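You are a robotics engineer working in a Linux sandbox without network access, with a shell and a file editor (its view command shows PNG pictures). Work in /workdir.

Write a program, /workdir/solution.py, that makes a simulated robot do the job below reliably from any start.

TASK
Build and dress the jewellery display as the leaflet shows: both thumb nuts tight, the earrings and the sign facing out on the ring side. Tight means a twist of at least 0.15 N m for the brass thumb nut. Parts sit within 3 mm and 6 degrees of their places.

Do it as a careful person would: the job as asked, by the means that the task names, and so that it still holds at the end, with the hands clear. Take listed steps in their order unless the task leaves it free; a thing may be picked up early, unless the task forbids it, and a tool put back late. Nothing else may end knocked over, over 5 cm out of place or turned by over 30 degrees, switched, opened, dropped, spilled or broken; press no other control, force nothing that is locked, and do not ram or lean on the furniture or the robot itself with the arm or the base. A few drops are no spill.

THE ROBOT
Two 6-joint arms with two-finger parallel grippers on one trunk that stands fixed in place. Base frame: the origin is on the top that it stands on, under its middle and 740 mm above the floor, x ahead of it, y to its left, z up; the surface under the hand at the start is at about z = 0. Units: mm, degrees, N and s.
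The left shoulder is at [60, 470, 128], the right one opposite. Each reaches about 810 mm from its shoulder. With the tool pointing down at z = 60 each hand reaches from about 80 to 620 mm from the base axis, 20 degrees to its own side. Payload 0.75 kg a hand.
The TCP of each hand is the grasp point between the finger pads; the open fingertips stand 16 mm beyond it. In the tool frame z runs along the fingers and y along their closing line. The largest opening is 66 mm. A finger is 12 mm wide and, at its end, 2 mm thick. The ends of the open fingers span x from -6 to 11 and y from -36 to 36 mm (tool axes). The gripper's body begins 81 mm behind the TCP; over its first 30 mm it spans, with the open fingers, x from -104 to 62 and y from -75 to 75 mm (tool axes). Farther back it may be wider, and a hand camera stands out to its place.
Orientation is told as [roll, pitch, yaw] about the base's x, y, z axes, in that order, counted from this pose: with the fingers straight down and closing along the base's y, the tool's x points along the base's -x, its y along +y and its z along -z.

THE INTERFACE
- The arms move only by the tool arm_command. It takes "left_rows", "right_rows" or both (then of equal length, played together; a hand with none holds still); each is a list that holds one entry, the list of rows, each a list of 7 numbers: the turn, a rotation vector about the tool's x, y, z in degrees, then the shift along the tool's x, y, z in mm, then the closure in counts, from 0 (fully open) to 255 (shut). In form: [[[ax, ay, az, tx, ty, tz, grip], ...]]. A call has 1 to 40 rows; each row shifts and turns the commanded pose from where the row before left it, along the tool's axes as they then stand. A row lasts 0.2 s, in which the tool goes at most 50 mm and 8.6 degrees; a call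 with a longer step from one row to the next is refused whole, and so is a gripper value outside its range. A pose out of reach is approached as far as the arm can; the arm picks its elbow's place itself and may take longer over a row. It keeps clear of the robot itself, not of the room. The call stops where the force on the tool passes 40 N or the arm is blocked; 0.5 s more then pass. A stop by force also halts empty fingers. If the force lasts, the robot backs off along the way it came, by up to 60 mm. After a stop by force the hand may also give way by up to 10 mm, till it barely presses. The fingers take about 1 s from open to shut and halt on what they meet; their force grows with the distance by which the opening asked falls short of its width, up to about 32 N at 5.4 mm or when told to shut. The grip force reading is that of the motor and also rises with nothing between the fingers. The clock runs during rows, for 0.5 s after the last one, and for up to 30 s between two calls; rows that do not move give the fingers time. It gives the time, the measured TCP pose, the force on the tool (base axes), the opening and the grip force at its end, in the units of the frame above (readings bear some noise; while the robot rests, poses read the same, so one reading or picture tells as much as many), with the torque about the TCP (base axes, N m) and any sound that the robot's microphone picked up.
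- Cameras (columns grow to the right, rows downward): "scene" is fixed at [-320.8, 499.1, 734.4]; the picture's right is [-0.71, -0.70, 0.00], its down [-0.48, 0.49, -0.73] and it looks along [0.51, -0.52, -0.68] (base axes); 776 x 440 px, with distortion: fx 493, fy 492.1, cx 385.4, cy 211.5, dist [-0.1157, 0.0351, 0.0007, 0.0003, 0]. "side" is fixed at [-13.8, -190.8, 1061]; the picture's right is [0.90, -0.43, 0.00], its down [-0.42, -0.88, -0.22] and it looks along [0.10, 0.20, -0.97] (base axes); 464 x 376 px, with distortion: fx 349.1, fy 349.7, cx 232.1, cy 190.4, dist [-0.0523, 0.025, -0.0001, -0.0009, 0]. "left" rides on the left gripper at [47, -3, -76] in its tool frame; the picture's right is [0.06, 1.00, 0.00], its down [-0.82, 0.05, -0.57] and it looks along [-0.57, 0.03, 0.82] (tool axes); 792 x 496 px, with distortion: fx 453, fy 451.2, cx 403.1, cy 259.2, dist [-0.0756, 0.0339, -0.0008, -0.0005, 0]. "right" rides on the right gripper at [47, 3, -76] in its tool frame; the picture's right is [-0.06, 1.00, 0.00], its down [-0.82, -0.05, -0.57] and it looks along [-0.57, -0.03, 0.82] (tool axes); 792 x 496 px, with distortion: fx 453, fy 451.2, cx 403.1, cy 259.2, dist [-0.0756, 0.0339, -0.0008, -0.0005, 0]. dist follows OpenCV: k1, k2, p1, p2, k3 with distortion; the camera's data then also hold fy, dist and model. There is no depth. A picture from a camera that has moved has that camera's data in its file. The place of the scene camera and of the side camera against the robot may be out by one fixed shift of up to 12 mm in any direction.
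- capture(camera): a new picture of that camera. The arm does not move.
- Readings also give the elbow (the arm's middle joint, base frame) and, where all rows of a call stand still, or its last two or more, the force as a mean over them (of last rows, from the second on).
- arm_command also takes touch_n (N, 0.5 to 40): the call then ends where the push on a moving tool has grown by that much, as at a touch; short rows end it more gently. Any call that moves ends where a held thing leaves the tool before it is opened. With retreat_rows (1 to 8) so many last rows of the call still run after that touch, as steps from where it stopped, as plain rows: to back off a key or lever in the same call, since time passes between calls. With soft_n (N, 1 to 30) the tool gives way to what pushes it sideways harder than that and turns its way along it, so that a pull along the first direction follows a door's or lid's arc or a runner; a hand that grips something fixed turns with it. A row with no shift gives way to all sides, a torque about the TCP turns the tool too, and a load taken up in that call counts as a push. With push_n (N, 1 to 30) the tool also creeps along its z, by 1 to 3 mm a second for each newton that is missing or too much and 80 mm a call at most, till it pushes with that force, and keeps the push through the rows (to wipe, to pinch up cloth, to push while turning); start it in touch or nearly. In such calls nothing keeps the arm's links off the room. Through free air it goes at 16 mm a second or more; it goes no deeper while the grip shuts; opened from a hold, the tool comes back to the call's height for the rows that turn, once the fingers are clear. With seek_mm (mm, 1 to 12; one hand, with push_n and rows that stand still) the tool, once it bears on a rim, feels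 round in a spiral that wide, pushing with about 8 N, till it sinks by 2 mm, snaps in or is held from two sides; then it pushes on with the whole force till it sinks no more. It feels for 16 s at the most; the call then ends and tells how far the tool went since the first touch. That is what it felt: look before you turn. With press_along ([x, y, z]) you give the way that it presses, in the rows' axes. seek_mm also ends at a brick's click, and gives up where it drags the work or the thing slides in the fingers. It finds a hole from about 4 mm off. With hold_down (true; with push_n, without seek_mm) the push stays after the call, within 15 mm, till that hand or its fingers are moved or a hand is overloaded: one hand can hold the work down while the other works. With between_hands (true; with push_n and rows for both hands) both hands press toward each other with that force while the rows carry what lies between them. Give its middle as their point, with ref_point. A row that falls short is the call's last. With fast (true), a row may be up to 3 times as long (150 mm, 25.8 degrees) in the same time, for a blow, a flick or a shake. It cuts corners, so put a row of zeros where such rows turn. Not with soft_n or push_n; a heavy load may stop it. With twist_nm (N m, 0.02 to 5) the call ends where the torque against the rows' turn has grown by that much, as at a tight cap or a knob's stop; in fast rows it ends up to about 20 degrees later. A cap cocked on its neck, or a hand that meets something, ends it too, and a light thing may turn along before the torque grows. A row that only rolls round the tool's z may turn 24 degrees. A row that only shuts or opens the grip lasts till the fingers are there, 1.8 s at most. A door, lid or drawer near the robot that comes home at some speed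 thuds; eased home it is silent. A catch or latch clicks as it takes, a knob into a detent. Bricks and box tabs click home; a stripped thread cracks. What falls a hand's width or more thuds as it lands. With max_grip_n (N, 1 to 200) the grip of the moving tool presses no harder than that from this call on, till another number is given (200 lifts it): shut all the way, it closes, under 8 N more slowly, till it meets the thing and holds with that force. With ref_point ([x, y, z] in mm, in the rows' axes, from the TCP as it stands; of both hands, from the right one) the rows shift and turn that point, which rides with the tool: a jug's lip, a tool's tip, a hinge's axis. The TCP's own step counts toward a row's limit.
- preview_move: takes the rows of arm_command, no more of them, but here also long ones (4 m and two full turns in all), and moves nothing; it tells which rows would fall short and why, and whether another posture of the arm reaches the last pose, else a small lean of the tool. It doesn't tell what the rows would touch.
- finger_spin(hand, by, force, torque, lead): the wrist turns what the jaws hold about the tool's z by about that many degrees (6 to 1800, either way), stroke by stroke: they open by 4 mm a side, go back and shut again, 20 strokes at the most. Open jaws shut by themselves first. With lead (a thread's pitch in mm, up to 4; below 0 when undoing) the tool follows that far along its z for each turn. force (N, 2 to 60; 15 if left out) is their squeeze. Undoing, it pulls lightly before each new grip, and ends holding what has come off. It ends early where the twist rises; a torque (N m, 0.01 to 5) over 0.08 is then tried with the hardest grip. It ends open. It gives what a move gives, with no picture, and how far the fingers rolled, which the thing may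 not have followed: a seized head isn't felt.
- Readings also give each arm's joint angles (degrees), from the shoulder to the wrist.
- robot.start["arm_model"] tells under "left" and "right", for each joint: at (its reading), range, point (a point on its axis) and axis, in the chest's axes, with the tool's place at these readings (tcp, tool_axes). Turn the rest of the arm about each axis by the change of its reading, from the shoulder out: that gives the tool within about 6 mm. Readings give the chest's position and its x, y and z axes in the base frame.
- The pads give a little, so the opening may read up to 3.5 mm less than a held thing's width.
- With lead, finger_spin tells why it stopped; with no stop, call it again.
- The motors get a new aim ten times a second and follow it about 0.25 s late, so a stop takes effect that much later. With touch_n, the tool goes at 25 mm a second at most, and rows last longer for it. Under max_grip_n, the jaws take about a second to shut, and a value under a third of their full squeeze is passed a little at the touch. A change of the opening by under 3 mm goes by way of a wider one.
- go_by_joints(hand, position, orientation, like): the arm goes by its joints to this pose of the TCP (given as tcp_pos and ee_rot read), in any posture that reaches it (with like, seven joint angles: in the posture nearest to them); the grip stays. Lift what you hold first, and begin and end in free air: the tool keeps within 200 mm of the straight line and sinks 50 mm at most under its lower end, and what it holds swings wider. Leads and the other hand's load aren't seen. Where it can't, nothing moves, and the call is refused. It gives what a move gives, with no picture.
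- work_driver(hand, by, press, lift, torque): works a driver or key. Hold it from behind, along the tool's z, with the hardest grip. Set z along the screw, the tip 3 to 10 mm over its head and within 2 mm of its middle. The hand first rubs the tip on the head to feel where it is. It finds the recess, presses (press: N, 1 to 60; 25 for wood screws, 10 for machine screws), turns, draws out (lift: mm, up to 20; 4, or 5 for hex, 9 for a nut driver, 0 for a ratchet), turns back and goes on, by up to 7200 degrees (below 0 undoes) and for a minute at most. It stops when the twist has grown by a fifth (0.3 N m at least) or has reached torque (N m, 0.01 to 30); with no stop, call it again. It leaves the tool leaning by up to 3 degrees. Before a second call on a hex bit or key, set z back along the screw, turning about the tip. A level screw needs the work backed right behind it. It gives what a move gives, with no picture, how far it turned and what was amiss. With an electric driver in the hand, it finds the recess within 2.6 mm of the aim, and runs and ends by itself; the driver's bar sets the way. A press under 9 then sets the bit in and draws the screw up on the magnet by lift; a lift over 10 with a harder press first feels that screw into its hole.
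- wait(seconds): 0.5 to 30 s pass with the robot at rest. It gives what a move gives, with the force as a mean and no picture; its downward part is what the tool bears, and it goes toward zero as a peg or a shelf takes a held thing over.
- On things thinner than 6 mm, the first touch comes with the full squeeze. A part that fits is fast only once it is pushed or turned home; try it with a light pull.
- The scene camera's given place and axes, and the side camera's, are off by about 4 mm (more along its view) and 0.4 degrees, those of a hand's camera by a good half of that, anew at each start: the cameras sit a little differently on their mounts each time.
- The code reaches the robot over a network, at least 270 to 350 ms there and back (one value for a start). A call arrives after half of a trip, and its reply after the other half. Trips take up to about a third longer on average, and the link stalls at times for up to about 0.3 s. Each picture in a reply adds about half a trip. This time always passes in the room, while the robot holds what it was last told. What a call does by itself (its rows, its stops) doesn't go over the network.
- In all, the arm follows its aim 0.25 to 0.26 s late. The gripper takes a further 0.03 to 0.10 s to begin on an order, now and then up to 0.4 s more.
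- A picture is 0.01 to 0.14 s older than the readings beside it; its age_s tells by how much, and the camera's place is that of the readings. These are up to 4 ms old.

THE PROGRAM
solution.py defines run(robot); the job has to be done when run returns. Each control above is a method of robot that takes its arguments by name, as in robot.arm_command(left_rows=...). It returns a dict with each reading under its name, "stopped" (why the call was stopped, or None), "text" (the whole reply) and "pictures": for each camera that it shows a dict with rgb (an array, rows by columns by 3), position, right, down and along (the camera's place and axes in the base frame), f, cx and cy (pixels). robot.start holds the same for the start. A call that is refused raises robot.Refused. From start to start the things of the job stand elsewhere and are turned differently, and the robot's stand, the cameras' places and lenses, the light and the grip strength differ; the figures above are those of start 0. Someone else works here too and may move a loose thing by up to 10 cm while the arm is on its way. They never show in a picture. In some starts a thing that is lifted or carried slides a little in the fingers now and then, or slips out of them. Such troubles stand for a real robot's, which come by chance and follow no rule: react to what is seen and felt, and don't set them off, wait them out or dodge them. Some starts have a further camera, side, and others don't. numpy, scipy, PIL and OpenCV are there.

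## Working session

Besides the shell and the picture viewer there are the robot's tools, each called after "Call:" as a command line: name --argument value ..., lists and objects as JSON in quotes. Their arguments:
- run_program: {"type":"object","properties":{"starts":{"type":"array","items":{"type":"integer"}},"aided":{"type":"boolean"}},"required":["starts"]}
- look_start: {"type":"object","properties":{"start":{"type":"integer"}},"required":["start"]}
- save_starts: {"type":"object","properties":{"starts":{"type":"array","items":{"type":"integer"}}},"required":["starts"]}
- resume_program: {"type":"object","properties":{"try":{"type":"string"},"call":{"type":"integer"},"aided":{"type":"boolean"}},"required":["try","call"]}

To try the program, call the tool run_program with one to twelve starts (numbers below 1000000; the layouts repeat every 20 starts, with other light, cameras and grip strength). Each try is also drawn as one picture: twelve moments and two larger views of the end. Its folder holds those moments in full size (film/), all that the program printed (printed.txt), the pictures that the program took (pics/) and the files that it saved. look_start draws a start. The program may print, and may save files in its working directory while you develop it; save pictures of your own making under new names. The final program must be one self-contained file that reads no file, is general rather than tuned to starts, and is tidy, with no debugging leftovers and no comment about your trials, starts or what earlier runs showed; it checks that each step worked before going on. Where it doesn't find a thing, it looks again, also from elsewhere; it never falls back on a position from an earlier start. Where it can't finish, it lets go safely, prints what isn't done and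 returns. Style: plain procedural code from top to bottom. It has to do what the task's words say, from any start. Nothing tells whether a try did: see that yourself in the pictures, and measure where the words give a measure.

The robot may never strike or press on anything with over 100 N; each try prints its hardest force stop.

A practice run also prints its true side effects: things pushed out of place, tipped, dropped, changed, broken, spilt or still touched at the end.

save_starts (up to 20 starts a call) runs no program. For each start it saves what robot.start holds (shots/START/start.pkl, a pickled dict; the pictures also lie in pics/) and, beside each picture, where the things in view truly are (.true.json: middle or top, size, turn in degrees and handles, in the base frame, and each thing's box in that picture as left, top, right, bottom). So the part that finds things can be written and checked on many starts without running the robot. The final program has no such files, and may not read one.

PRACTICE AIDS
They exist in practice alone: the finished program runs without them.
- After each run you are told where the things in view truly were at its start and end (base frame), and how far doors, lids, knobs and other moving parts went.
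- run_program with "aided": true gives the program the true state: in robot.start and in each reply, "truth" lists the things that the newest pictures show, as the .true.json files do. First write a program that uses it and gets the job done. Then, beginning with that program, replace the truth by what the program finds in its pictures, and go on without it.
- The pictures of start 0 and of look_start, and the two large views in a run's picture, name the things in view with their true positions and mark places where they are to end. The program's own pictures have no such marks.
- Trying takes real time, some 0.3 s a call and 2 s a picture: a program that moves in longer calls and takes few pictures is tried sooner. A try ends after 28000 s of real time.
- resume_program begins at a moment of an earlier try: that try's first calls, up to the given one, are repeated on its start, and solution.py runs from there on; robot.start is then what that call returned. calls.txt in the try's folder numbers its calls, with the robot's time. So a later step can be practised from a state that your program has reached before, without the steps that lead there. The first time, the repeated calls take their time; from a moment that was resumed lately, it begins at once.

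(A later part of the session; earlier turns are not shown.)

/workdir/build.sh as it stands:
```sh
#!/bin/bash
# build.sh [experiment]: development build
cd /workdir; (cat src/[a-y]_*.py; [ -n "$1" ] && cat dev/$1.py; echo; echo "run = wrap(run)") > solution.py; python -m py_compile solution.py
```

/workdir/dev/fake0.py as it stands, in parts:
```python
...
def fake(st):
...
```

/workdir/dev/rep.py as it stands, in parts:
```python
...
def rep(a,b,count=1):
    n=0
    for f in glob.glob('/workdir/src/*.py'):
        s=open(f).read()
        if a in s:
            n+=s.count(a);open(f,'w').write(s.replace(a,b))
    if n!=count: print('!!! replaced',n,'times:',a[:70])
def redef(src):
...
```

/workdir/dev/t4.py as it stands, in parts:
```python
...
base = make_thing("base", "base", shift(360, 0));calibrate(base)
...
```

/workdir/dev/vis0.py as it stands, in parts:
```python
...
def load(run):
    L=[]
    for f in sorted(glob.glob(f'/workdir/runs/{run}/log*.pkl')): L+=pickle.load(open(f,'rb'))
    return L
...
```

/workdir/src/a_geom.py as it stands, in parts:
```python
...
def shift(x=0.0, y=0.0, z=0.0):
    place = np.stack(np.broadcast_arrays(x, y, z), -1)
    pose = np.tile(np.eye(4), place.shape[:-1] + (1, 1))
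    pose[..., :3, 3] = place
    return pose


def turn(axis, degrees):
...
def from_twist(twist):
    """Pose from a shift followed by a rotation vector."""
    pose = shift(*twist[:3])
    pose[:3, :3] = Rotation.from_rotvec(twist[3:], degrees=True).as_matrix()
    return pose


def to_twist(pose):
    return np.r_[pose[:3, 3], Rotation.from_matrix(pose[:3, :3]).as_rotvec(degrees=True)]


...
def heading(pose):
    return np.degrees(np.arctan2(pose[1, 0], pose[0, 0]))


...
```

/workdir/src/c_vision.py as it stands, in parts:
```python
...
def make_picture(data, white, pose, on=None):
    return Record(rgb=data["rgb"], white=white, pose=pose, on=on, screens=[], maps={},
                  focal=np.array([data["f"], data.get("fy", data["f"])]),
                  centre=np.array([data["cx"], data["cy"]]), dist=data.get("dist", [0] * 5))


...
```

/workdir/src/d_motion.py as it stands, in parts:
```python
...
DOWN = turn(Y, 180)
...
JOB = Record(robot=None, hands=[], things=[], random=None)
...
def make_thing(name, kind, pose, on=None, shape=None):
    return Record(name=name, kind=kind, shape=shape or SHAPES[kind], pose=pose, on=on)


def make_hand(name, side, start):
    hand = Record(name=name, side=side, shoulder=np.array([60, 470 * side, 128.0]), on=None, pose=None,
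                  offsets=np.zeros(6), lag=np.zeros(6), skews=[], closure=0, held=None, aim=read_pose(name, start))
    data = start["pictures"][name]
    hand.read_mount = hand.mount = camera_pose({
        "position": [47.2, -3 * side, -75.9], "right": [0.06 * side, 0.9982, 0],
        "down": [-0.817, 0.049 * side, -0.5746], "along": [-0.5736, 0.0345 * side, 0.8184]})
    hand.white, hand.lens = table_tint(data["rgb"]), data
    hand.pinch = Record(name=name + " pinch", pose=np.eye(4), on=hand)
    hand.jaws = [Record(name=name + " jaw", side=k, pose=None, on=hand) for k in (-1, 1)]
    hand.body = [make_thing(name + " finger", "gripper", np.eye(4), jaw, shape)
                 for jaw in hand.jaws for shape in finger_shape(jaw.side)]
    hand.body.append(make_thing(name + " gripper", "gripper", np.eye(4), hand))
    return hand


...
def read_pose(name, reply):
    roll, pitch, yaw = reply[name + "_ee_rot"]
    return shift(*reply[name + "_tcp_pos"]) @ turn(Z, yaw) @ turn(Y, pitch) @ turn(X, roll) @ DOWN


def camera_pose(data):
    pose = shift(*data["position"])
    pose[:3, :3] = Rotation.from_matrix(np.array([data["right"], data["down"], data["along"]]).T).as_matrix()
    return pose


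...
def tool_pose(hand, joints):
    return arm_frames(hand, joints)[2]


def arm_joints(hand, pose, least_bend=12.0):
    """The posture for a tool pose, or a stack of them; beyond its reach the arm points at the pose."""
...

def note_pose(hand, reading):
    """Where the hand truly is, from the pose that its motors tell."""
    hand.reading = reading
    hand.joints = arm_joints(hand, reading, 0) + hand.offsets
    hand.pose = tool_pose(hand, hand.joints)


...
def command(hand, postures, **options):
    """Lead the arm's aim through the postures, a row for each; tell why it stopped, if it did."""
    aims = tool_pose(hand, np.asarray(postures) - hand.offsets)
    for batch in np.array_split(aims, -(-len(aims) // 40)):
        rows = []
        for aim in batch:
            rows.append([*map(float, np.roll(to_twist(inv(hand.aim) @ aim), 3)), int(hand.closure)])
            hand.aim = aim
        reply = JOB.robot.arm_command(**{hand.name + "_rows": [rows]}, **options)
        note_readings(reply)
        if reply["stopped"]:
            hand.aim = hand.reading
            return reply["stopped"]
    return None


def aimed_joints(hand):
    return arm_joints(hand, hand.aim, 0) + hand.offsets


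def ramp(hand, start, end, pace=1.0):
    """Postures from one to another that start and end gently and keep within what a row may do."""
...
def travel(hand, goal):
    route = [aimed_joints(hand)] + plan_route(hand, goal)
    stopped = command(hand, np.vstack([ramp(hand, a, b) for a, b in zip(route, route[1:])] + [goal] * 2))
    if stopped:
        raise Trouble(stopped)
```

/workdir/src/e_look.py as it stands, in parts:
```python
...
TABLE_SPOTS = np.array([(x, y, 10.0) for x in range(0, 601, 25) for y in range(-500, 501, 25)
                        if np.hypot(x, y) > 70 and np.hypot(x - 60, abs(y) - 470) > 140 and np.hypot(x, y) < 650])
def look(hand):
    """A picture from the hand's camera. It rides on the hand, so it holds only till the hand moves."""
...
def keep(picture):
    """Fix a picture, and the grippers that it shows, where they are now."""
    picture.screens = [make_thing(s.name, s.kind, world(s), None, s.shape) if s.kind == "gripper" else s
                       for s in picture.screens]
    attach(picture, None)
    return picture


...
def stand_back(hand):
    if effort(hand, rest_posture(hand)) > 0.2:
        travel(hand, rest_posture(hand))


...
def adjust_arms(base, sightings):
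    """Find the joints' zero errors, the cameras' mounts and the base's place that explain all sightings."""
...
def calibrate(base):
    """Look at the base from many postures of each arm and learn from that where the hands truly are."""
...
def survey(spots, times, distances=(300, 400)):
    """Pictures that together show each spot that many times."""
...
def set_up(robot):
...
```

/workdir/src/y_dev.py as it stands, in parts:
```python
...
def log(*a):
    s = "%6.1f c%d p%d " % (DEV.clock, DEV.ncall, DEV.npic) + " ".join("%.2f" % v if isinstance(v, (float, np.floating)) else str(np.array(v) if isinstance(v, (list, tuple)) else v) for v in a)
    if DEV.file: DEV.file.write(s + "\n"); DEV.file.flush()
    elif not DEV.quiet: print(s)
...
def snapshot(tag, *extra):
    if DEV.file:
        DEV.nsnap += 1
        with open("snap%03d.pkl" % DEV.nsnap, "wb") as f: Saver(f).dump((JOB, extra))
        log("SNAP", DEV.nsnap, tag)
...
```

```bash
cd /workdir && cat src/e_look.py src/y_dev.py dev/x1.py dev/core.py
```

```text
# ---------------------------------------------------------------------------
# Looking, and calibrating the arms
# ---------------------------------------------------------------------------

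TABLE_SPOTS = np.array([(x, y, 10.0) for x in range(0, 601, 25) for y in range(-500, 501, 25)
                        if np.hypot(x, y) > 70 and np.hypot(x - 60, abs(y) - 470) > 140 and np.hypot(x, y) < 650])


def look(hand):
    """A picture from the hand's camera. It rides on the hand, so it holds only till the hand moves."""
    data = JOB.robot.capture(camera=hand.name)["pictures"][hand.name]
    joints = arm_joints(hand, camera_pose(data) @ inv(hand.read_mount), 0)
    hand.skews.append(joints - arm_joints(hand, hand.reading, 0))
    note_pose(hand, tool_pose(hand, joints - np.median(hand.skews, 0)))
    picture = make_picture(data, hand.white, hand.mount, hand)
    picture.hand, picture.read_joints = hand, joints
    picture.screens = JOB.things + hand.body + other_hand(hand).body
    return picture


def keep(picture):
    """Fix a picture, and the grippers that it shows, where they are now."""
    picture.screens = [make_thing(s.name, s.kind, world(s), None, s.shape) if s.kind == "gripper" else s
                       for s in picture.screens]
    attach(picture, None)
    return picture


def imagined_picture(hand, joints):
    """The camera as it would stand in that posture, with the fingers open."""
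    tool = Record(pose=tool_pose(hand, joints), on=None)
    picture = make_picture(hand.lens, hand.white, hand.mount, tool)
    picture.screens = [make_thing(f.name, f.kind, shift(y=f.on.side * FULL_OPENING / 2), tool, f.shape)
                       for f in hand.body[:4]]
    return picture


def viewpoints(hand, targets, distances, leans, count=400, beside=(), floor=0.0):
    """Random postures, clear of everything, from which the camera looks at one of the targets."""
    uniform = JOB.random.uniform
    cameras = (shift(*JOB.random.choice(targets, count).T) @ turn(Z, uniform(0, 360, count))
               @ turn(Y, 180 + uniform(*leans, count)) @ turn(Z, uniform(0, 360, count))
               @ shift(z=-uniform(*distances, count)) @ turn(X, -7))
    joints = arm_joints(hand, cameras @ inv(hand.mount))
    joints = joints[(joint_margin(joints) > 3) & (np.abs(joints[:, 3]) < 65) & (joints[:, 4] > 30)]
    return joints[clearance(hand, joints, FULL_OPENING, beside=beside, floor=floor) > 30]


def effort(hand, joints):
    """About how many seconds the way to each posture takes."""
    return np.abs((joints - hand.joints) / [25, 25, 30, 40, 40, 40]).max(-1)


def rest_posture(hand):
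    return np.array([-5 * hand.side, -15, 85, 0, 100, 0.0])


def stand_back(hand):
    if effort(hand, rest_posture(hand)) > 0.2:
        travel(hand, rest_posture(hand))


def fit_mount(hand, pictures):
    """Find where the camera sits on the hand from the fingers that it sees."""
    camera = Record(pose=hand.read_mount, on=hand)
    views = [make_picture(dict(hand.lens, rgb=picture.rgb), hand.white, np.eye(4), camera) for picture in pictures]
    for view in views:
        view.screens = [make_thing("knuckle", f.kind, f.pose, f.on, f.shape) for f in hand.body[1:4:2]]
    covariance = fit(hand.body[0:4:2], views, [(camera, [1.5, 1.5, 3, 0.25, 0.25, 0.25])], (24, 10, 4, 3))
    hand.mount = hand.finger_mount = camera.pose
    hand.mount_weight = inv(np.linalg.cholesky(covariance + np.diag([0.25, 0.25, 0.3, 0.01, 0.01, 0.05]) ** 2))


def sight_base(base, picture, spread, reaches):
    """The base's pose in a picture's own frame, with its weights; None if the picture doesn't bear it out."""
    seen = make_thing(base.name, base.kind, base.pose)
    covariance = fit([seen], [picture], [(seen, spread)], reaches)
    borne, share = support(seen, [picture])
    log("sight", picture.hand.name, borne, share, to_twist(inv(base.pose) @ seen.pose))
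    if borne < 0.5 or share < 0.35:
        return None
    noise = np.diag([0.25, 0.25, 0.25, 0.05, 0.05, 0.05]) ** 2
    return Record(hand=picture.hand, joints=picture.read_joints, pose=inv(world(picture)) @ seen.pose,
                  weight=inv(np.linalg.cholesky(2 * covariance + noise)))


def adjust_arms(base, sightings):
    """Find the joints' zero errors, the cameras' mounts and the base's place that explain all sightings."""
    def unpack(values):
        return shift(*values[:2]) @ turn(Z, values[2]), values[3:].reshape(2, 2, 6)

    def misfit(values):
        pose, arms = unpack(values)
        terms = []
        for hand, (offsets, mount) in zip(JOB.hands, arms):
            terms += [offsets / [1.5, 0.6, 0.6, 4, 4, 4], hand.mount_weight @ mount]
            own = [s for s in sightings if s.hand is hand]
            if own:
                joints = np.array([s.joints for s in own]) - np.median(hand.skews, 0) + offsets
                cameras = tool_pose(hand, joints) @ hand.finger_mount @ from_twist(mount)
                terms += [s.weight @ to_twist(inv(camera @ s.pose) @ pose) for s, camera in zip(own, cameras)]
        return np.concatenate(terms)

    guess = np.concatenate([base.pose[:2, 3], [heading(base.pose)]] + [np.r_[h.offsets, np.zeros(6)] for h in JOB.hands])
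    guess = least_squares(misfit, guess, method="lm", xtol=1e-5).x
    result = least_squares(misfit, guess, loss="soft_l1", f_scale=2, max_nfev=6)
    base.pose, arms = unpack(result.x)
    log("adjust", result.x, np.sqrt(np.mean(result.fun ** 2)))
    for hand, (offsets, mount) in zip(JOB.hands, arms):
        hand.offsets, hand.mount = offsets, hand.finger_mount @ from_twist(mount)
        note_pose(hand, hand.reading)


def spot_base(base, picture):
    """Search one picture for the base, whichever way round it lies."""
    middles = [shift(x, y) for x in (260, 460) for y in (-100, 100)]
    sweep(base, [picture], [at @ turn(Z, angle) for at in middles for angle in range(-180, 0, 10)], 100, 10)
    sweep(base, [picture], [base.pose @ turn(Z, angle) for angle in range(-8, 9, 2)], 16, 4)
    ways = [make_thing(base.name, base.kind, base.pose @ turn(Z, angle)) for angle in (0, 180)]
    scores = []
    for way in ways:
        fit([way], [picture], [(way, [8, 8, 20, 4, 4, 2])], (36, 24, 12, 5, 3))
        edges = edge_candidates(way, picture, 3)
        scores.append(((edges.weights * (np.abs(edges.offsets) < 1.6)).max(1) - 0.15).sum())
    base.pose = ways[np.argmax(scores)].pose
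    log("spot", scores, to_twist(base.pose))


def calibrate(base):
    """Look at the base from many postures of each arm and learn from that where the hands truly are."""
    for hand in JOB.hands:
        fit_mount(hand, [Record(rgb=hand.lens["rgb"])])
    sightings = []
    for hand in JOB.hands:
        stand_back(other_hand(hand))
        beside, pictures, done = [other_hand(hand).joints], [], []
        for _ in range(14):
            if done:
                postures = viewpoints(hand, [base.pose[:3, 3] + [0, 0, 20]], (250, 330), (5, 45), 1500, beside, 125)
                novelty = cdist(postures * [1, 2, 1, 2, 2, 0.7], np.array(done) * [1, 2, 1, 2, 2, 0.7]).min(1)
                travel(hand, postures[np.argmax(novelty - 6 * effort(hand, postures))])
            else:
                target = base.pose[:3, 3] + JOB.random.normal(0, [50, 50, 0]) * bool(pictures)
                postures = viewpoints(hand, [target], (380, 430), (15, 35), 1500, beside, 150)
                travel(hand, postures[np.argmin(effort(hand, postures))])
            pictures.append(look(hand))
            if done:
                sighting = sight_base(base, pictures[-1], [10, 10, 10, 2, 2, 2], (45, 20, 8, 3))
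            else:
                guess = make_thing(base.name, base.kind, base.pose)
                spot_base(guess, pictures[-1])
                if sightings and abs(wrapped(heading(guess.pose) - heading(base.pose))) > 90:
                    guess.pose = guess.pose @ turn(Z, 180)
                sighting = sight_base(guess, pictures[-1], [10, 10, 10, 3, 3, 3], (3, 3))
                if sighting and not sightings:
                    base.pose = guess.pose
            if sighting:
                sightings.append(sighting)
                done.append(hand.joints)
                adjust_arms(base, sightings)
            if len(done) == 8:
                break
        if len(done) < 5:
            raise Trouble("the %s camera doesn't find the base" % hand.name)
        fit_mount(hand, pictures)
        adjust_arms(base, sightings)


def survey(spots, times, distances=(300, 400)):
    """Pictures that together show each spot that many times."""
    views = []
    for hand in JOB.hands:
        clear = blind_map(imagined_picture(hand, hand.joints))
        clear = cv2.erode(clear, np.ones((41, 41), np.uint8), borderValue=0)
        for joints in viewpoints(hand, spots, distances, (0, 35), 1500, [rest_posture(other_hand(hand))], 150)[:300]:
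            camera = imagined_picture(hand, joints)
            pixels, seen = to_pixels(camera, spots)
            sight = world(camera)[:3, 3] - spots
            seen &= (sample(clear, pixels[None])[0] > 0) & (norm(sight, axis=1) < np.minimum(480, 1.45 * sight[:, 2]))
            views.append(Record(name=len(views), hand=hand, joints=joints, seen=seen))
    wanted, chosen = np.full(len(spots), times), []
    while views and len(chosen) < 9 * times:
        view = max(views, key=lambda v: v.seen @ wanted ** 2 * (1 - abs(v.joints[5]) / 900))
        if view.seen @ wanted ** 2 <= len(spots) // 150 * times:
            break
        chosen.append(view)
        views.remove(view)
        wanted = (wanted - view.seen).clip(min=0)
    log("survey", len(chosen), np.bincount(wanted))
    pictures = []
    for hand in sorted(JOB.hands, key=lambda h: -effort(h, rest_posture(h))):
        own = [view for view in chosen if view.hand is hand]
        while own:
            view = min(own, key=lambda v: effort(hand, v.joints))
            own.remove(view)
            stand_back(other_hand(hand))
            travel(hand, view.joints)
            pictures.append(keep(look(hand)))
    return pictures


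def set_up(robot):
    JOB.robot, JOB.random = robot, np.random.default_rng(1)
    JOB.hands = [make_hand("left", 1, robot.start), make_hand("right", -1, robot.start)]
    JOB.things = [make_thing("pole", "pole", np.eye(4))]
    JOB.things += [make_thing(h.name + " foot", "arm foot", shift(*h.shoulder[:2])) for h in JOB.hands]
    note_readings(robot.start)


import pickle, time, traceback, io
np.set_printoptions(suppress=True, linewidth=250, precision=2)
DEV = Record(file=None, clock=0, pics={}, npic=0, ncall=0, nsnap=0, truth=None, quiet=False, keep=[])
def log(*a):
    s = "%6.1f c%d p%d " % (DEV.clock, DEV.ncall, DEV.npic) + " ".join("%.2f" % v if isinstance(v, (float, np.floating)) else str(np.array(v) if isinstance(v, (list, tuple)) else v) for v in a)
    if DEV.file: DEV.file.write(s + "\n"); DEV.file.flush()
    elif not DEV.quiet: print(s)
class Saver(pickle.Pickler):
    def persistent_id(self, o):
        if isinstance(o, Proxy): return ("robot", 0)
        if isinstance(o, np.ndarray) and o.ndim >= 2 and o.dtype == np.uint8:
            return ("rgb", DEV.pics.get(o[::40, ::40].tobytes(), None)) if o.ndim == 3 else ("map", 0)
        if isinstance(o, Record) and hasattr(o, "hulls"):
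            for k, v in SHAPES.items():
                if v is o: return ("shape", k)
def snapshot(tag, *extra):
    if DEV.file:
        DEV.nsnap += 1
        with open("snap%03d.pkl" % DEV.nsnap, "wb") as f: Saver(f).dump((JOB, extra))
        log("SNAP", DEV.nsnap, tag)
class Proxy:
    def __init__(self, robot):
        self.r, self.start, self.Refused = robot, robot.start, robot.Refused
        for c, p in robot.start.get("pictures", {}).items(): DEV.pics[p["rgb"][::40, ::40].tobytes()] = c
        self.f = open("trace.txt", "w"); self.g = open("replies.pkl", "wb")
        pickle.dump(("start", {k: v for k, v in robot.start.items() if k != "pictures"}), self.g)
    def __getattr__(self, name):
        def call(**kw):
            r = getattr(self.r, name)(**kw)
            DEV.ncall += 1
            DEV.clock = r.get("clock", DEV.clock)
            DEV.truth = r.get("truth", DEV.truth)
            DEV.reply = r
            pickle.dump((name, {k: v for k, v in r.items() if k != "pictures"}), self.g); self.g.flush()
            for c, p in r.get("pictures", {}).items():
                DEV.pics[p["rgb"][::40, ::40].tobytes()] = DEV.npic; DEV.npic += 1
            h = "left" if "left_rows" in kw else "right" if "right_rows" in kw else kw.get("hand")
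            odd = [l for l in r["text"].split("\n") if not l.startswith(("clock", "left_", "right_", "chest", "left joints", "right joints"))]
            self.f.write("%d %.1f %s %s %s %s\n" % (DEV.ncall, DEV.clock, name, {k: len(v[0]) if "_rows" in k and k != "retreat_rows" else v for k, v in kw.items()},
                [r.get(h + k) for k in ("_tcp_pos", "_ee_rot", "_wrist_force", "_wrist_torque", "_width", "_gripper_force")] if h else "", odd if h else "")); self.f.flush()
            if h and odd: log("NOTE", name, h, " | ".join(odd)[:400])
            return r
        return call
def wrap(fn):
    def run(robot):
        DEV.file = open("log.txt", "w")
        try: fn(Proxy(robot))
        except Exception: log(traceback.format_exc()); print(traceback.format_exc()[-200:]); snapshot("crash")
        log("END cpu", time.process_time())
    return run
def run(robot):
    set_up(robot)
    base = make_thing("base", "base", shift(360, 0))
    leaflet = make_thing("leaflet", "leaflet", shift(560, 0))
    JOB.things.append(leaflet)
    calibrate(base)
    JOB.things.append(base)
    pictures = survey(TABLE_SPOTS, 2)
    snapshot("survey", pictures)
import glob,pickle,sys,os,json
for _f in sorted(glob.glob('/workdir/src/[a-y]_*.py')): exec(compile(open(_f).read(),_f,'exec'))
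np.set_printoptions(suppress=True,linewidth=200,precision=2)
def draw(pic,things,k=1,gam=.7,box=None):
    im=(255*(pic.rgb[:,:,::-1]/255)**gam).astype(np.uint8)
    x0,y0,x1,y1=box or (0,0,im.shape[1],im.shape[0])
    im=cv2.resize(im[y0:y1,x0:x1],None,fx=k,fy=k,interpolation=cv2.INTER_CUBIC if k>1 else cv2.INTER_AREA)
    for t in things:
        e=edge_candidates(t,pic,3)
        ok=(e.weights*(np.abs(e.offsets)<1.6)).max(1)
        for p,o in zip(e.pixels,ok):
            c=(0,255,0) if o>.5 else (0,255,255) if o>.2 else (0,0,255)
            cv2.circle(im,tuple(int(v) for v in (((p-[x0,y0])+.5)*k-.5)*16),14,c,-1,cv2.LINE_AA,4)
    return im
def hs(ims):
    H=max(i.shape[0] for i in ims);return np.hstack([np.pad(i,((0,H-i.shape[0]),(0,3),(0,0))) for i in ims])
def vs(ims):
    H=max(i.shape[1] for i in ims);return np.vstack([np.pad(i,((0,3),(0,H-i.shape[1]),(0,0))) for i in ims])
def grid(ims,n,out='/workdir/v/a.png'): cv2.imwrite(out,vs([hs(ims[i:i+n]) for i in range(0,len(ims),n)]))
def campose(c):
    T=shift(*c['position']);T[:3,:3]=Rotation.from_matrix(np.array([c['right'],c['down'],c['along']]).T).as_matrix();return T
def truths(s):
    T={}
    for f in glob.glob(f'/workdir/shots/{s%20}/pics/*.true.json'):
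        for t in json.load(open(f))['things']: T[(t['name'],tuple(t['centre']))]=t
    return [T[k] for k in sorted(T)]
def mount0(s):
    T=shift(47.2,-3*s,-75.9);T[:3,:3]=Rotation.from_matrix(np.array([[.06*s,.9982,0],[-.817,.049*s,-.5746],[-.5736,.0345*s,.8184]]).T).as_matrix();return T
def picfiles(run):
    return sorted([f for f in glob.glob(f'/workdir/runs/{run}/pics/*.png') if not os.path.basename(f).startswith('000')],key=lambda f:int(os.path.basename(f).split('_')[0]))
def picdata(f):
    d=json.load(open(f[:-4]+'.json'));d['rgb']=cv2.imread(f)[:,:,::-1].copy();return d
def loadsnap(run,n):
    files=picfiles(run)
    class U(pickle.Unpickler):
        def persistent_load(self,k):
            if k[0]=='shape': return SHAPES[k[1]]
            if k[0]=='rgb' and k[1] is not None: return cv2.imread(files[k[1]] if isinstance(k[1],int) else f'/workdir/runs/{run}/pics/000_{k[1]}.png')[:,:,::-1].copy()
    job,extra=U(open(f'/workdir/runs/{run}/snap{n:03d}.pkl','rb')).load()
    vars(JOB).update(vars(job))
    for e in extra:
        for p in e if isinstance(e,list) else [e]:
            if hasattr(p,'maps'): p.maps={}
    return extra
def named(n): return [t for t in JOB.things if t.name==n][0]
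KIND={'display base':'base','slotted shelf':'shelf','ring cone':'cone','square post':'post','brass thumb nut':'nut','small sign':'sign','jade ring':'jade','amber ring':'amber','amethyst ring':'amethyst'}
def true_things(ts):
    out=[]
    for i,t in enumerate(ts):
        k=KIND.get(t['name']) or (t['name'].split()[0] if 'earring' in t['name'] else None)
        if k is None: continue
        if k not in SHAPES: k='card'
        out.append(make_thing(t['name']+str(i),k,shift(t['centre'][0],t['centre'][1],t['foot_top_z'][0])@turn(Z,t['yaw'])))
    return out
def pix_rays(p,step):
    H,W=p.rgb.shape[:2];g=np.stack(np.meshgrid(np.arange(0.,W,step),np.arange(0.,H,step)),-1)
    r=cv2.undistortPoints(((g-p.centre)/p.focal).reshape(-1,1,2),np.eye(3),np.array(p.dist,float))[:,0]
    return carry(world(p),900*np.c_[r,np.ones(len(r))]),g.shape[:2]
def gather(p,things,C):
    pts,sh=pix_rays(p,2);eye=world(p)[:3,3];M=[]
    for t in things:
        if norm(world(t)[:3,3]-eye)>480 or not to_pixels(p,carry(world(t),t.shape.points))[1].any(): continue
        cols=list(dict.fromkeys(t.shape.colour))
        for k,hl in enumerate(t.shape.hulls):
            s=make_thing('x','x',world(t),None,Record(**dict(vars(t.shape),hulls=[hl])))
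            m=hidden_by(s,eye,pts,0).reshape(sh);M.append((t,list(COLOURS)[cols[min(k,len(cols)-1)]],m))
    tot=sum(m.astype(int) for _,_,m in M);T=tint(cv2.GaussianBlur(p.rgb.astype(np.float32),(0,0),.8))[::2,::2]-p.white
    clear=cv2.erode(blind_map(p),np.ones((15,15),np.uint8))[::2,::2]>0
    for t,c,m in M:
        m=cv2.erode(np.uint8(m&(tot==1)&clear),np.ones((3,3),np.uint8))>0;v=T[m]
        if c in('jade','amber','amethyst'): v=v[norm(v[:,:2],axis=1)>.15]
        C.setdefault(c,[]).append(v[np.random.permutation(len(v))[:60]])
    return T,tot,clear,pts,sh
def scatter(C,out='/workdir/v/a.png'):
    col=dict(table=(255,200,120),walnut=(20,60,140),beech=(120,220,240),white=(255,255,255),brass=(0,200,160),kraft=(200,120,255),black=(128,128,128),jade=(0,255,0),amber=(0,120,255),amethyst=(255,0,200),turquoise=(255,255,0),carnelian=(0,0,255),lapis=(255,0,0))
    ims=[]
    for (i,j),(xr,yr) in zip(((0,1),(0,2),(1,2)),(((-1.2,1.4),(1,-2.2)),((-1.2,1.4),(.5,-2.7)),((-1.8,.8),(.5,-2.7)))):
        im=np.zeros((640,520,3),np.uint8)
        for v in np.arange(-3,2,.2):
            x=int((v-xr[0])*200);y=int((yr[0]-v)*200);cv2.line(im,(x,0),(x,640),(40,40,40));cv2.line(im,(0,y),(640,y),(40,40,40));cv2.putText(im,'%.1f'%v,(x,10),0,.3,(255,255,255));cv2.putText(im,'%.1f'%v,(0,y),0,.3,(255,255,255))
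        for c,v in C.items():
            v=np.vstack(v);v=v[np.random.permutation(len(v))[:3000]];x=((v[:,i]-xr[0])*200).astype(int).clip(0,519);y=((yr[0]-v[:,j])*200).astype(int).clip(0,639);im[y,x]=col[c]
        ims.append(im)
    grid(ims,3,out)
```

```bash
cd /workdir && cat dev/t8.py dev/t4.py dev/t5b.py dev/rep.py dev/fake0.py; ls runs; ls runs/009_start11 runs/009_start11/pics | head -40; head -c 1500 all.txt
```

```text
from core import *
from a3 import grav
def study(r,h,B,own,uses):
  Q=np.array([g.joints for g in own]);G=np.array([grav(h.name,np.radians(q)) for q in Q])
  for use in uses:
    def res(x):
        t=shift(*x[15:18])@tool_pose(h,arm_joints(h,shift(*x[18:21])@tool_pose(h,Q)@from_twist(x[21:27]),0)+x[:6]+G*x[27:33])
        cams=t@h.finger_mount@from_twist(x[6:12]);P=shift(*x[12:14])@B@turn(Z,x[14])
        return np.concatenate([g.weight@to_twist(inv(c@g.pose)@P) for g,c in zip(own,cams)]+[x[:6]/4,h.mount_weight@x[6:12],x[12:15]/.3]+[x[15+3*i:18+3*i]/(10 if k in use else 1e-3) for i,k in enumerate('abcdgg')])
    z=least_squares(res,np.zeros(33),method='lm');print(r,h.name,use,'%.2f'%((z.fun**2).sum()/len(own)/6),z.x[:6],z.x[6:9],z.x[15:][np.abs(z.x[15:])>1e-3], (tool_pose(h,Q+z.x[:6])-tool_pose(h,Q))[:,:3,3].mean(0) if use=='a' else '')
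if __name__=='__main__':
  O=pickle.load(open('sg.pkl','rb'))
  for o in O[0],O[4]: study(*o,uses=('a','b','ab','c','d','acd','ag','bg'))
from core import *
import core
run=sys.argv[1];s=int(run.split('start')[1])
st=pickle.load(open(f'/workdir/shots/{s}/start.pkl','rb')) if s<20 else dict(pickle.load(open(f'/workdir/runs/{run}/replies.pkl','rb'))[1],pictures={c:picdata(f'/workdir/runs/{run}/pics/000_{c}.png') for c in('left','right','scene')})
F={c:[f for f in picfiles(run) if c in os.path.basename(f)] for c in('left','right')}
def capture(camera):
    d=picdata(F[camera].pop(0));h=JOB.hands[camera=='right'];h.reading=camera_pose(d)@inv(h.read_mount);return {'pictures':{camera:d}}
set_up(Record(start=st,capture=capture));core.travel=lambda h,q:0
LOGS=[];core.log=lambda *a:LOGS.append(a)
base = make_thing("base", "base", shift(360, 0));calibrate(base)
for a in LOGS:
    if a[0]=='sight': print(a[1],'%.2f %.2f'%a[2:4],a[4],end=' ')
    if a[0]=='adjust': print('%.2f'%a[2])
print(LOGS[-1][1])
import core
_a=core.adjust_arms;SG=[]
def adj(b,s): SG[:]=s;_a(b,s)
core.adjust_arms=adj
import io,contextlib
with contextlib.redirect_stdout(io.StringIO()): exec(open('t4.py').read())
from t8 import study
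B=[t for t in true_things(truths(s)) if t.kind=='base'][0].pose
for h in JOB.hands: study(run,h,B,[g for g in SG if g.hand is h],sys.argv[2].split(','))
import glob
def rep(a,b,count=1):
    n=0
    for f in glob.glob('/workdir/src/*.py'):
        s=open(f).read()
        if a in s:
            n+=s.count(a);open(f,'w').write(s.replace(a,b))
    if n!=count: print('!!! replaced',n,'times:',a[:70])
def redef(src):
    import re
    for part in re.split(r'\n\n\n(?=def )',src.strip('\n')):
        name=re.match(r'def (\w+)',part).group(1);n=0
        for f in glob.glob('/workdir/src/*.py'):
            s=open(f).read();m=re.search(r'^def %s\(.*?\n\n\n'%name,s,re.S|re.M)
            if m: n+=1;open(f,'w').write(s[:m.start()]+part+'\n\n\n'+s[m.end():])
        if n!=1: print('!!! redef',name,n)
from core import *
import core
def fake(st):
    st=dict(st);aim={h:read_pose(h,st) for h in('left','right')}
    def arm_command(**kw):
        for h in aim:
            for row in kw.get(h+'_rows',[[]])[0]:
                assert norm(row[:3])<8.6 and norm(row[3:6])<50,row
                aim[h]=aim[h]@from_twist(np.roll(row[:6],3));st['clock']+=.2
            st[h+'_tcp_pos']=aim[h][:3,3];st[h+'_ee_rot']=Rotation.from_matrix((aim[h]@DOWN)[:3,:3]).as_euler('xyz',degrees=True)
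        st['clock']+=.9
        return dict(st,stopped=None)
    def capture(camera):
        C=aim[camera]@mount0(1 if camera=='left' else -1)
        return {'pictures':{camera:dict(st['pictures'][camera],position=C[:3,3],right=C[:3,0],down=C[:3,1],along=C[:3,2])}}
    return Record(start=dict(st),arm_command=arm_command,capture=capture,st=st)
if __name__=='__main__':
    r=fake(pickle.load(open('/workdir/shots/11/start.pkl','rb')));set_up(r);JOB.things.append(make_thing("leaflet", "leaflet", shift(560, 0)))
    survey(TABLE_SPOTS,2);print(r.st['clock'])
002_start11
003_start0
004_start0
004_start14
004_start25
005_start0
006_start25
007_start25
008_start11
008_start19
008_start2
009_start11
runs/009_start11:
calls.txt
film
film.png
log.txt
pics
printed.txt
snap001.pkl
solution.py
trace.txt

runs/009_start11/pics:
000_left.json
000_left.png
000_right.json
000_right.png
000_scene.json
000_scene.png
000_side.json
000_side.png
004_left.json
004_left.png
007_left.json
007_left.png
009_left.json
009_left.png
014_left.json
014_left.png
016_left.json
016_left.png
019_left.json
019_left.png
022_left.json
022_left.png
024_left.json
024_left.png
028_right.json
028_right.png
031_right.json
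031_right.png
--- 0 ['scene', 'right', 'left', 'side'] [374.9, 183.5, 216.2] [322.8, -141.6, 216.2] [-0.2, 0.0, 128.1] [60.0, 470.0, -48.0] [60.0, -470.0, -48.0]
   scene [-320.8  499.1  734.4] [ 0.5114 -0.523  -0.6818] 493.0 (440, 776, 3)
   side [ -13.8 -190.8 1061. ] [ 0.0959  0.2031 -0.9745] 349.1 (376, 464, 3)
   453.0 (496, 792, 3) [-0.0756  0.0339 -0.0008 -0.0005  0.    ]
     amber ring [110.0, 149.0, 5.0] [25.0, 25.0, 9.0] -56.0 0
     amethyst ring [126.0, 332.0, 5.0] [25.0, 25.0, 9.0] 100.0 0
     brass thumb nut [17.0, -293.0, 8.0] [25.0, 25.0, 17.0] -147.0 0
     brass thumb nut [95.0, -6.0, 8.0] [25.0, 25.0, 17.0] 79.0 0
     carnelian earring card [241.0, -291.0, 41.0] [46.0, 6.0, 66.0] -89.0 6
     display base [301.0, 7.0, 13.0] [270.0, 124.0, 26.0] -87.0 0
     jade ring [331.0, 302.0, 5.0] [25.0, 25.0, 9.0] 113.0 0
     lapis earring card [171.0, -292.0, 41.0] [46.0, 6.0, 66.0] -89.0 6
     ring cone [67.0, 201.0, 27.0] [26.0, 26.0, 54.0] 112.0 0
     ring cone [277.0, 214.0, 27.0] [26.0, 26.0, 54.0] -17.0 0
     ring cone [452.0, 305.0, 27.0] [26.0, 26.0, 54.0] -19.0 0
     slotted shelf [195.0, 10.0, 8.0] [260.0, 36.0, 16.0] -90.0 0
     small sign [241.0, -376.0, 31.0] [70.0, 3.0, 46.0] -89.0 0
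     square post [340.0, 192.0, 60.0] [20.0, 20.0, 119.0] -112.0 0
     square post [401.0, -83.0, 60.0] [20.0, 20.0, 119.0] -86.0 0
     turquoise earring card [172.0, -377.0, 41.0] [46.0, 6.0, 66.0] -89.0 6
--- 1 ['scene', 'right', 'left', 'side'] [322.6, 142.8, 217.3] [360.9
```

View /workdir/start0/pics/000_scene.png

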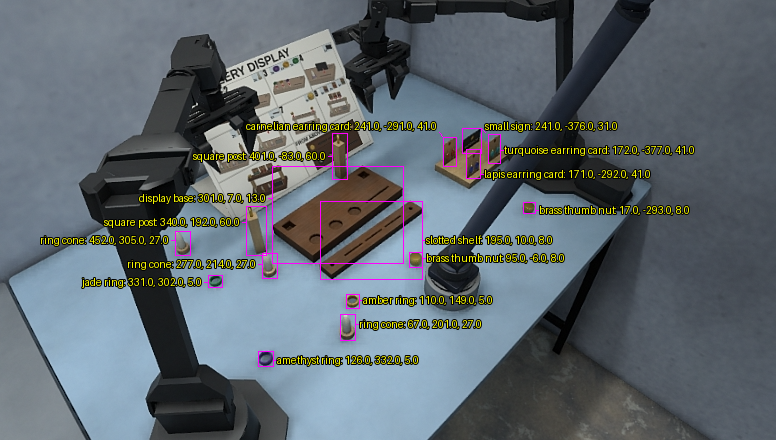

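```bash
cd /workdir/dev && cat > /tmp/p.py <<'EOF'
import sys; sys.path.insert(0,'/workdir/dev')
from rep import *
rep('''def note_pose(hand, reading):
    """Where the hand truly is, from the pose that its motors tell."""
    hand.reading = reading
    hand.joints = arm_joints(hand, reading, 0) + hand.offsets
    hand.pose = tool_pose(hand, hand.joints)
''','''def true_joints(hand, reading):
    """The arm's true posture, from the tool pose that its motors tell."""
    return arm_joints(hand, shift(*hand.stand) @ reading, 0) + hand.offsets


def reading_at(hand, joints):
    return shift(*-hand.stand) @ tool_pose(hand, np.asarray(joints) - hand.offsets)


def note_pose(hand, reading):
    hand.reading, hand.joints = reading, true_joints(hand, reading)
    hand.pose = tool_pose(hand, hand.joints)
''')
rep('''    aims = tool_pose(hand, np.asarray(postures) - hand.offsets)
''','''    aims = reading_at(hand, postures)
''')
rep('''def aimed_joints(hand):
    return arm_joints(hand, hand.aim, 0) + hand.offsets


''','')
rep('aimed_joints(hand)','true_joints(hand, hand.aim)')
rep('''offsets=np.zeros(6), lag=np.zeros(6), skews=[], closure=0, held=None, aim=read_pose(name, start))''',
'''offsets=np.zeros(6), stand=np.zeros(3), lag=np.zeros(6), skews=[],
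                  closure=0, held=None, aim=read_pose(name, start))''')
rep('''    joints = arm_joints(hand, camera_pose(data) @ inv(hand.read_mount), 0)
    hand.skews.append(joints - arm_joints(hand, hand.reading, 0))
    note_pose(hand, tool_pose(hand, joints - np.median(hand.skews, 0)))
    picture = make_picture(data, hand.white, hand.mount, hand)
    picture.hand, picture.read_joints = hand, joints
''','''    reading = camera_pose(data) @ inv(hand.read_mount)
    hand.skews.append(true_joints(hand, reading) - hand.joints)
    note_pose(hand, reading_at(hand, true_joints(hand, reading) - np.median(hand.skews, 0)))
    picture = make_picture(data, hand.white, hand.mount, hand)
    picture.hand, picture.reading = hand, reading
''')
rep('joints=picture.read_joints, pose','reading=picture.reading, pose')
redef('''def adjust_arms(base, sightings):
    """Find the joints' zero errors, the cameras' mounts and the places of arms and base that explain all sightings."""
    def unpack(values):
        return shift(*values[:2]) @ turn(Z, values[2]), [np.split(arm, [6, 9]) for arm in np.split(values[3:], 2)]

    def misfit(values):
        pose, arms = unpack(values)
        terms = []
        for hand, (offsets, stand, mount) in zip(JOB.hands, arms):
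            terms += [offsets / [1.5, 0.6, 0.6, 4, 4, 4], stand / [9, 9, 2], hand.mount_weight @ mount]
            own = [s for s in sightings if s.hand is hand]
            if own:
                joints = arm_joints(hand, shift(*stand) @ np.array([s.reading for s in own]), 0)
                tools = tool_pose(hand, joints - np.median(hand.skews, 0) + offsets)
                cameras = tools @ hand.finger_mount @ from_twist(mount)
                terms += [s.weight @ to_twist(inv(camera @ s.pose) @ pose) for s, camera in zip(own, cameras)]
        return np.concatenate(terms)

    guess = np.r_[base.pose[:2, 3], heading(base.pose), *(np.r_[h.offsets, h.stand, np.zeros(6)] for h in JOB.hands)]
    guess = least_squares(misfit, guess, method="lm", xtol=1e-5).x
    result = least_squares(misfit, guess, loss="soft_l1", f_scale=2, max_nfev=6)
    base.pose, arms = unpack(result.x)
    log("adjust", result.x, np.sqrt(np.mean(result.fun ** 2)))
    for hand, (offsets, stand, mount) in zip(JOB.hands, arms):
        hand.offsets, hand.stand, hand.mount = offsets, stand, hand.finger_mount @ from_twist(mount)
        note_pose(hand, hand.reading)''')
EOF
python /tmp/p.py && time python t4.py 009_start11; grep -A18 -- '^--- 11' ../all.txt | grep -E 'base|---'
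```

```text
--- 11 ['scene', 'right', 'left', 'side'] [331.8, 120.5, 216.7] [374.9, -245.1, 217.1] [0.1, 0.2, 127.9] [60.0, 470.0, -48.0] [60.0, -470.0, -48.0]
     display base [406.0, -1.0, 13.0] [270.0, 124.0, 26.0] 107.0 0Traceback (most recent call last):
  File "/workdir/dev/t4.py", line 10, in <module>
    base = make_thing("base", "base", shift(360, 0));calibrate(base)
                                                     ~~~~~~~~~^^^^^^
  File "/workdir/src/e_look.py", line 165, in calibrate
    raise Trouble("the %s camera doesn't find the base" % hand.name)
core.Trouble: the left camera doesn't find the base

real	0m2.316s
user	0m2.365s
sys	0m0.106s
```

```bash
cd /workdir/dev && sed -i 's/^base = make_thing("base", "base", shift(360, 0));calibrate(base)/base = make_thing("base", "base", shift(360, 0))\ntry: calibrate(base)\nexcept Trouble as e: print(e)/' t4.py && python t4.py 009_start11; grep -n "true_joints" ../src/*
```

```text
the left camera doesn't find the base
left 0.97 0.76 [-1.98 -0.17 -0.44 -0.6  -0.49  0.21] 1.99
left 0.26 0.48 [-15.05   8.96  -1.62   0.27   0.8    2.74] left 0.13 0.21 [-17.65 -17.76  20.89  -1.5    1.49   1.92] left 0.06 0.10 [-3.42 -4.19  1.68  0.12  0.02  0.82] left 0.39 0.51 [-0.42 21.33  3.44  2.86  3.14 -1.25] left 0.05 1.00 [-13.55  -9.42   2.13   0.61  -1.65  -2.5 ] left 0.08 0.44 [-2.83 -5.67  8.11  0.57 -1.77 -2.13] left 0.09 0.49 [ 6.84  8.21  2.52 -0.92 -1.33  1.34] left 0.00 0.00 [0. 0. 0. 0. 0. 0.] left 0.00 0.38 [ 0.03  2.55  0.21 -0.07  0.18  0.03] left 0.00 0.00 [ 3.23 14.53 -3.56 -0.56  0.1  -0.96] left 0.23 0.40 [  4.59 -14.8    9.78  -0.58  -3.9   -5.76] left 0.13 0.10 [-10.     1.39   4.13   0.03  -0.48   0.68] left 0.00 0.00 [0. 0. 0. 0. 0. 0.] left
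../src/d_motion.py:86:def true_joints(hand, reading):
../src/d_motion.py:96:    hand.reading, hand.joints = reading, true_joints(hand, reading)
../src/d_motion.py:220:    route = [true_joints(hand, hand.aim)] + plan_route(hand, goal)
../src/e_look.py:13:    hand.skews.append(true_joints(hand, reading) - hand.joints)
../src/e_look.py:14:    note_pose(hand, reading_at(hand, true_joints(hand, reading) - np.median(hand.skews, 0)))
```

```bash
cd /workdir/dev && sed -i 's/h.reading=camera_pose(d)@inv(h.read_mount)/note_pose(h,camera_pose(d)@inv(h.read_mount))/' t4.py && time python t4.py 009_start11; cd .. && ./build.sh x1
```

```text
left 0.97 0.76 [-0.39 -0.16 -0.33 -0.15 -0.09  0.03] 0.24
left 0.97 1.00 [ 5.09 -3.13 -0.92 -0.26 -0.6   0.52] 0.26
left 0.97 0.80 [-2.74 -2.39  1.96 -0.36 -0.09 -0.45] 0.75
left 0.95 1.00 [-0.18 -0.2   0.97 -0.23  0.05 -0.2 ] 0.79
left 0.97 0.89 [ 0.37  0.47  0.06 -0.   -0.29  0.16] 0.81
left 0.97 0.91 [ 0.17  1.63 -1.24 -0.16 -0.01  0.09] 0.97
left 0.96 0.77 [ 0.2   0.53 -0.05 -0.17 -0.23 -0.03] 0.96
left 0.97 0.75 [ 0.25  0.26 -0.29 -0.26  0.06  0.05] 0.95
0.97
right 0.96 0.93 [ 0.03  0.02 -0.05  0.01 -0.01 -0.  ] 0.95
right 0.97 0.84 [ 3.49  0.34  1.17  0.09 -0.41  0.15] 0.93
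right 0.95 0.78 [ 0.23 -0.    0.41  0.01 -0.29  0.14] 0.91
right 0.89 0.80 [-0.43  0.41 -0.62  0.09 -0.2   0.03] 0.90
right 0.96 0.87 [ 0.42  0.02  0.59 -0.4   0.26 -0.17] 0.91
right 0.98 0.65 [-0.5   0.01 -0.65  0.19 -0.05  0.11] 0.92
right 0.96 0.81 [ 0.43 -0.5   0.07  0.24 -0.08  0.06] 0.91
right 0.95 0.82 [-0.   -0.37  0.56  0.07 -0.09  0.05] 0.91
0.91
[413.5   -4.   106.66   0.93   0.02  -0.63  -3.78  -3.14  -0.81  -5.38   4.08   0.05  -0.19  -0.13   0.95   0.01  -0.05  -0.04   0.49   0.04   0.23  -3.55  -0.43  -4.65   4.54   2.91  -0.93   0.08
   0.08  -0.07   0.     0.03   0.02]
real	0m10.029s
user	0m9.977s
sys	0m0.195s
```

```bash
cd /workdir && cat > dev/x1.py <<'EOF'
def run(robot):
    set_up(robot)
    base = make_thing("base", "base", shift(360, 0))
    leaflet = make_thing("leaflet", "leaflet", shift(560, 0))
    JOB.things.append(leaflet)
    calibrate(base)
    JOB.things.append(base)
    pictures = survey(TABLE_SPOTS, 2)
    hand = JOB.hands[0]
    stand_back(JOB.hands[1])
    travel(hand, arm_joints(hand, shift(300, 0, 260) @ turn(Y, -28) @ turn(X, -15) @ DOWN))
    snapshot("survey", pictures, keep(look(hand)))
EOF
./build.sh x1; cd dev; python - <<'EOF'
from core import *
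from fake0 import fake
r=fake(pickle.load(open('/workdir/shots/11/start.pkl','rb')));set_up(r)
h=JOB.hands[0];print(arm_joints(h, shift(300, 0, 260) @ turn(Y, -28) @ turn(X, -15) @ DOWN))
EOF
```

```text
[-70.34  17.31  66.25  20.87  72.66 -68.63]
```

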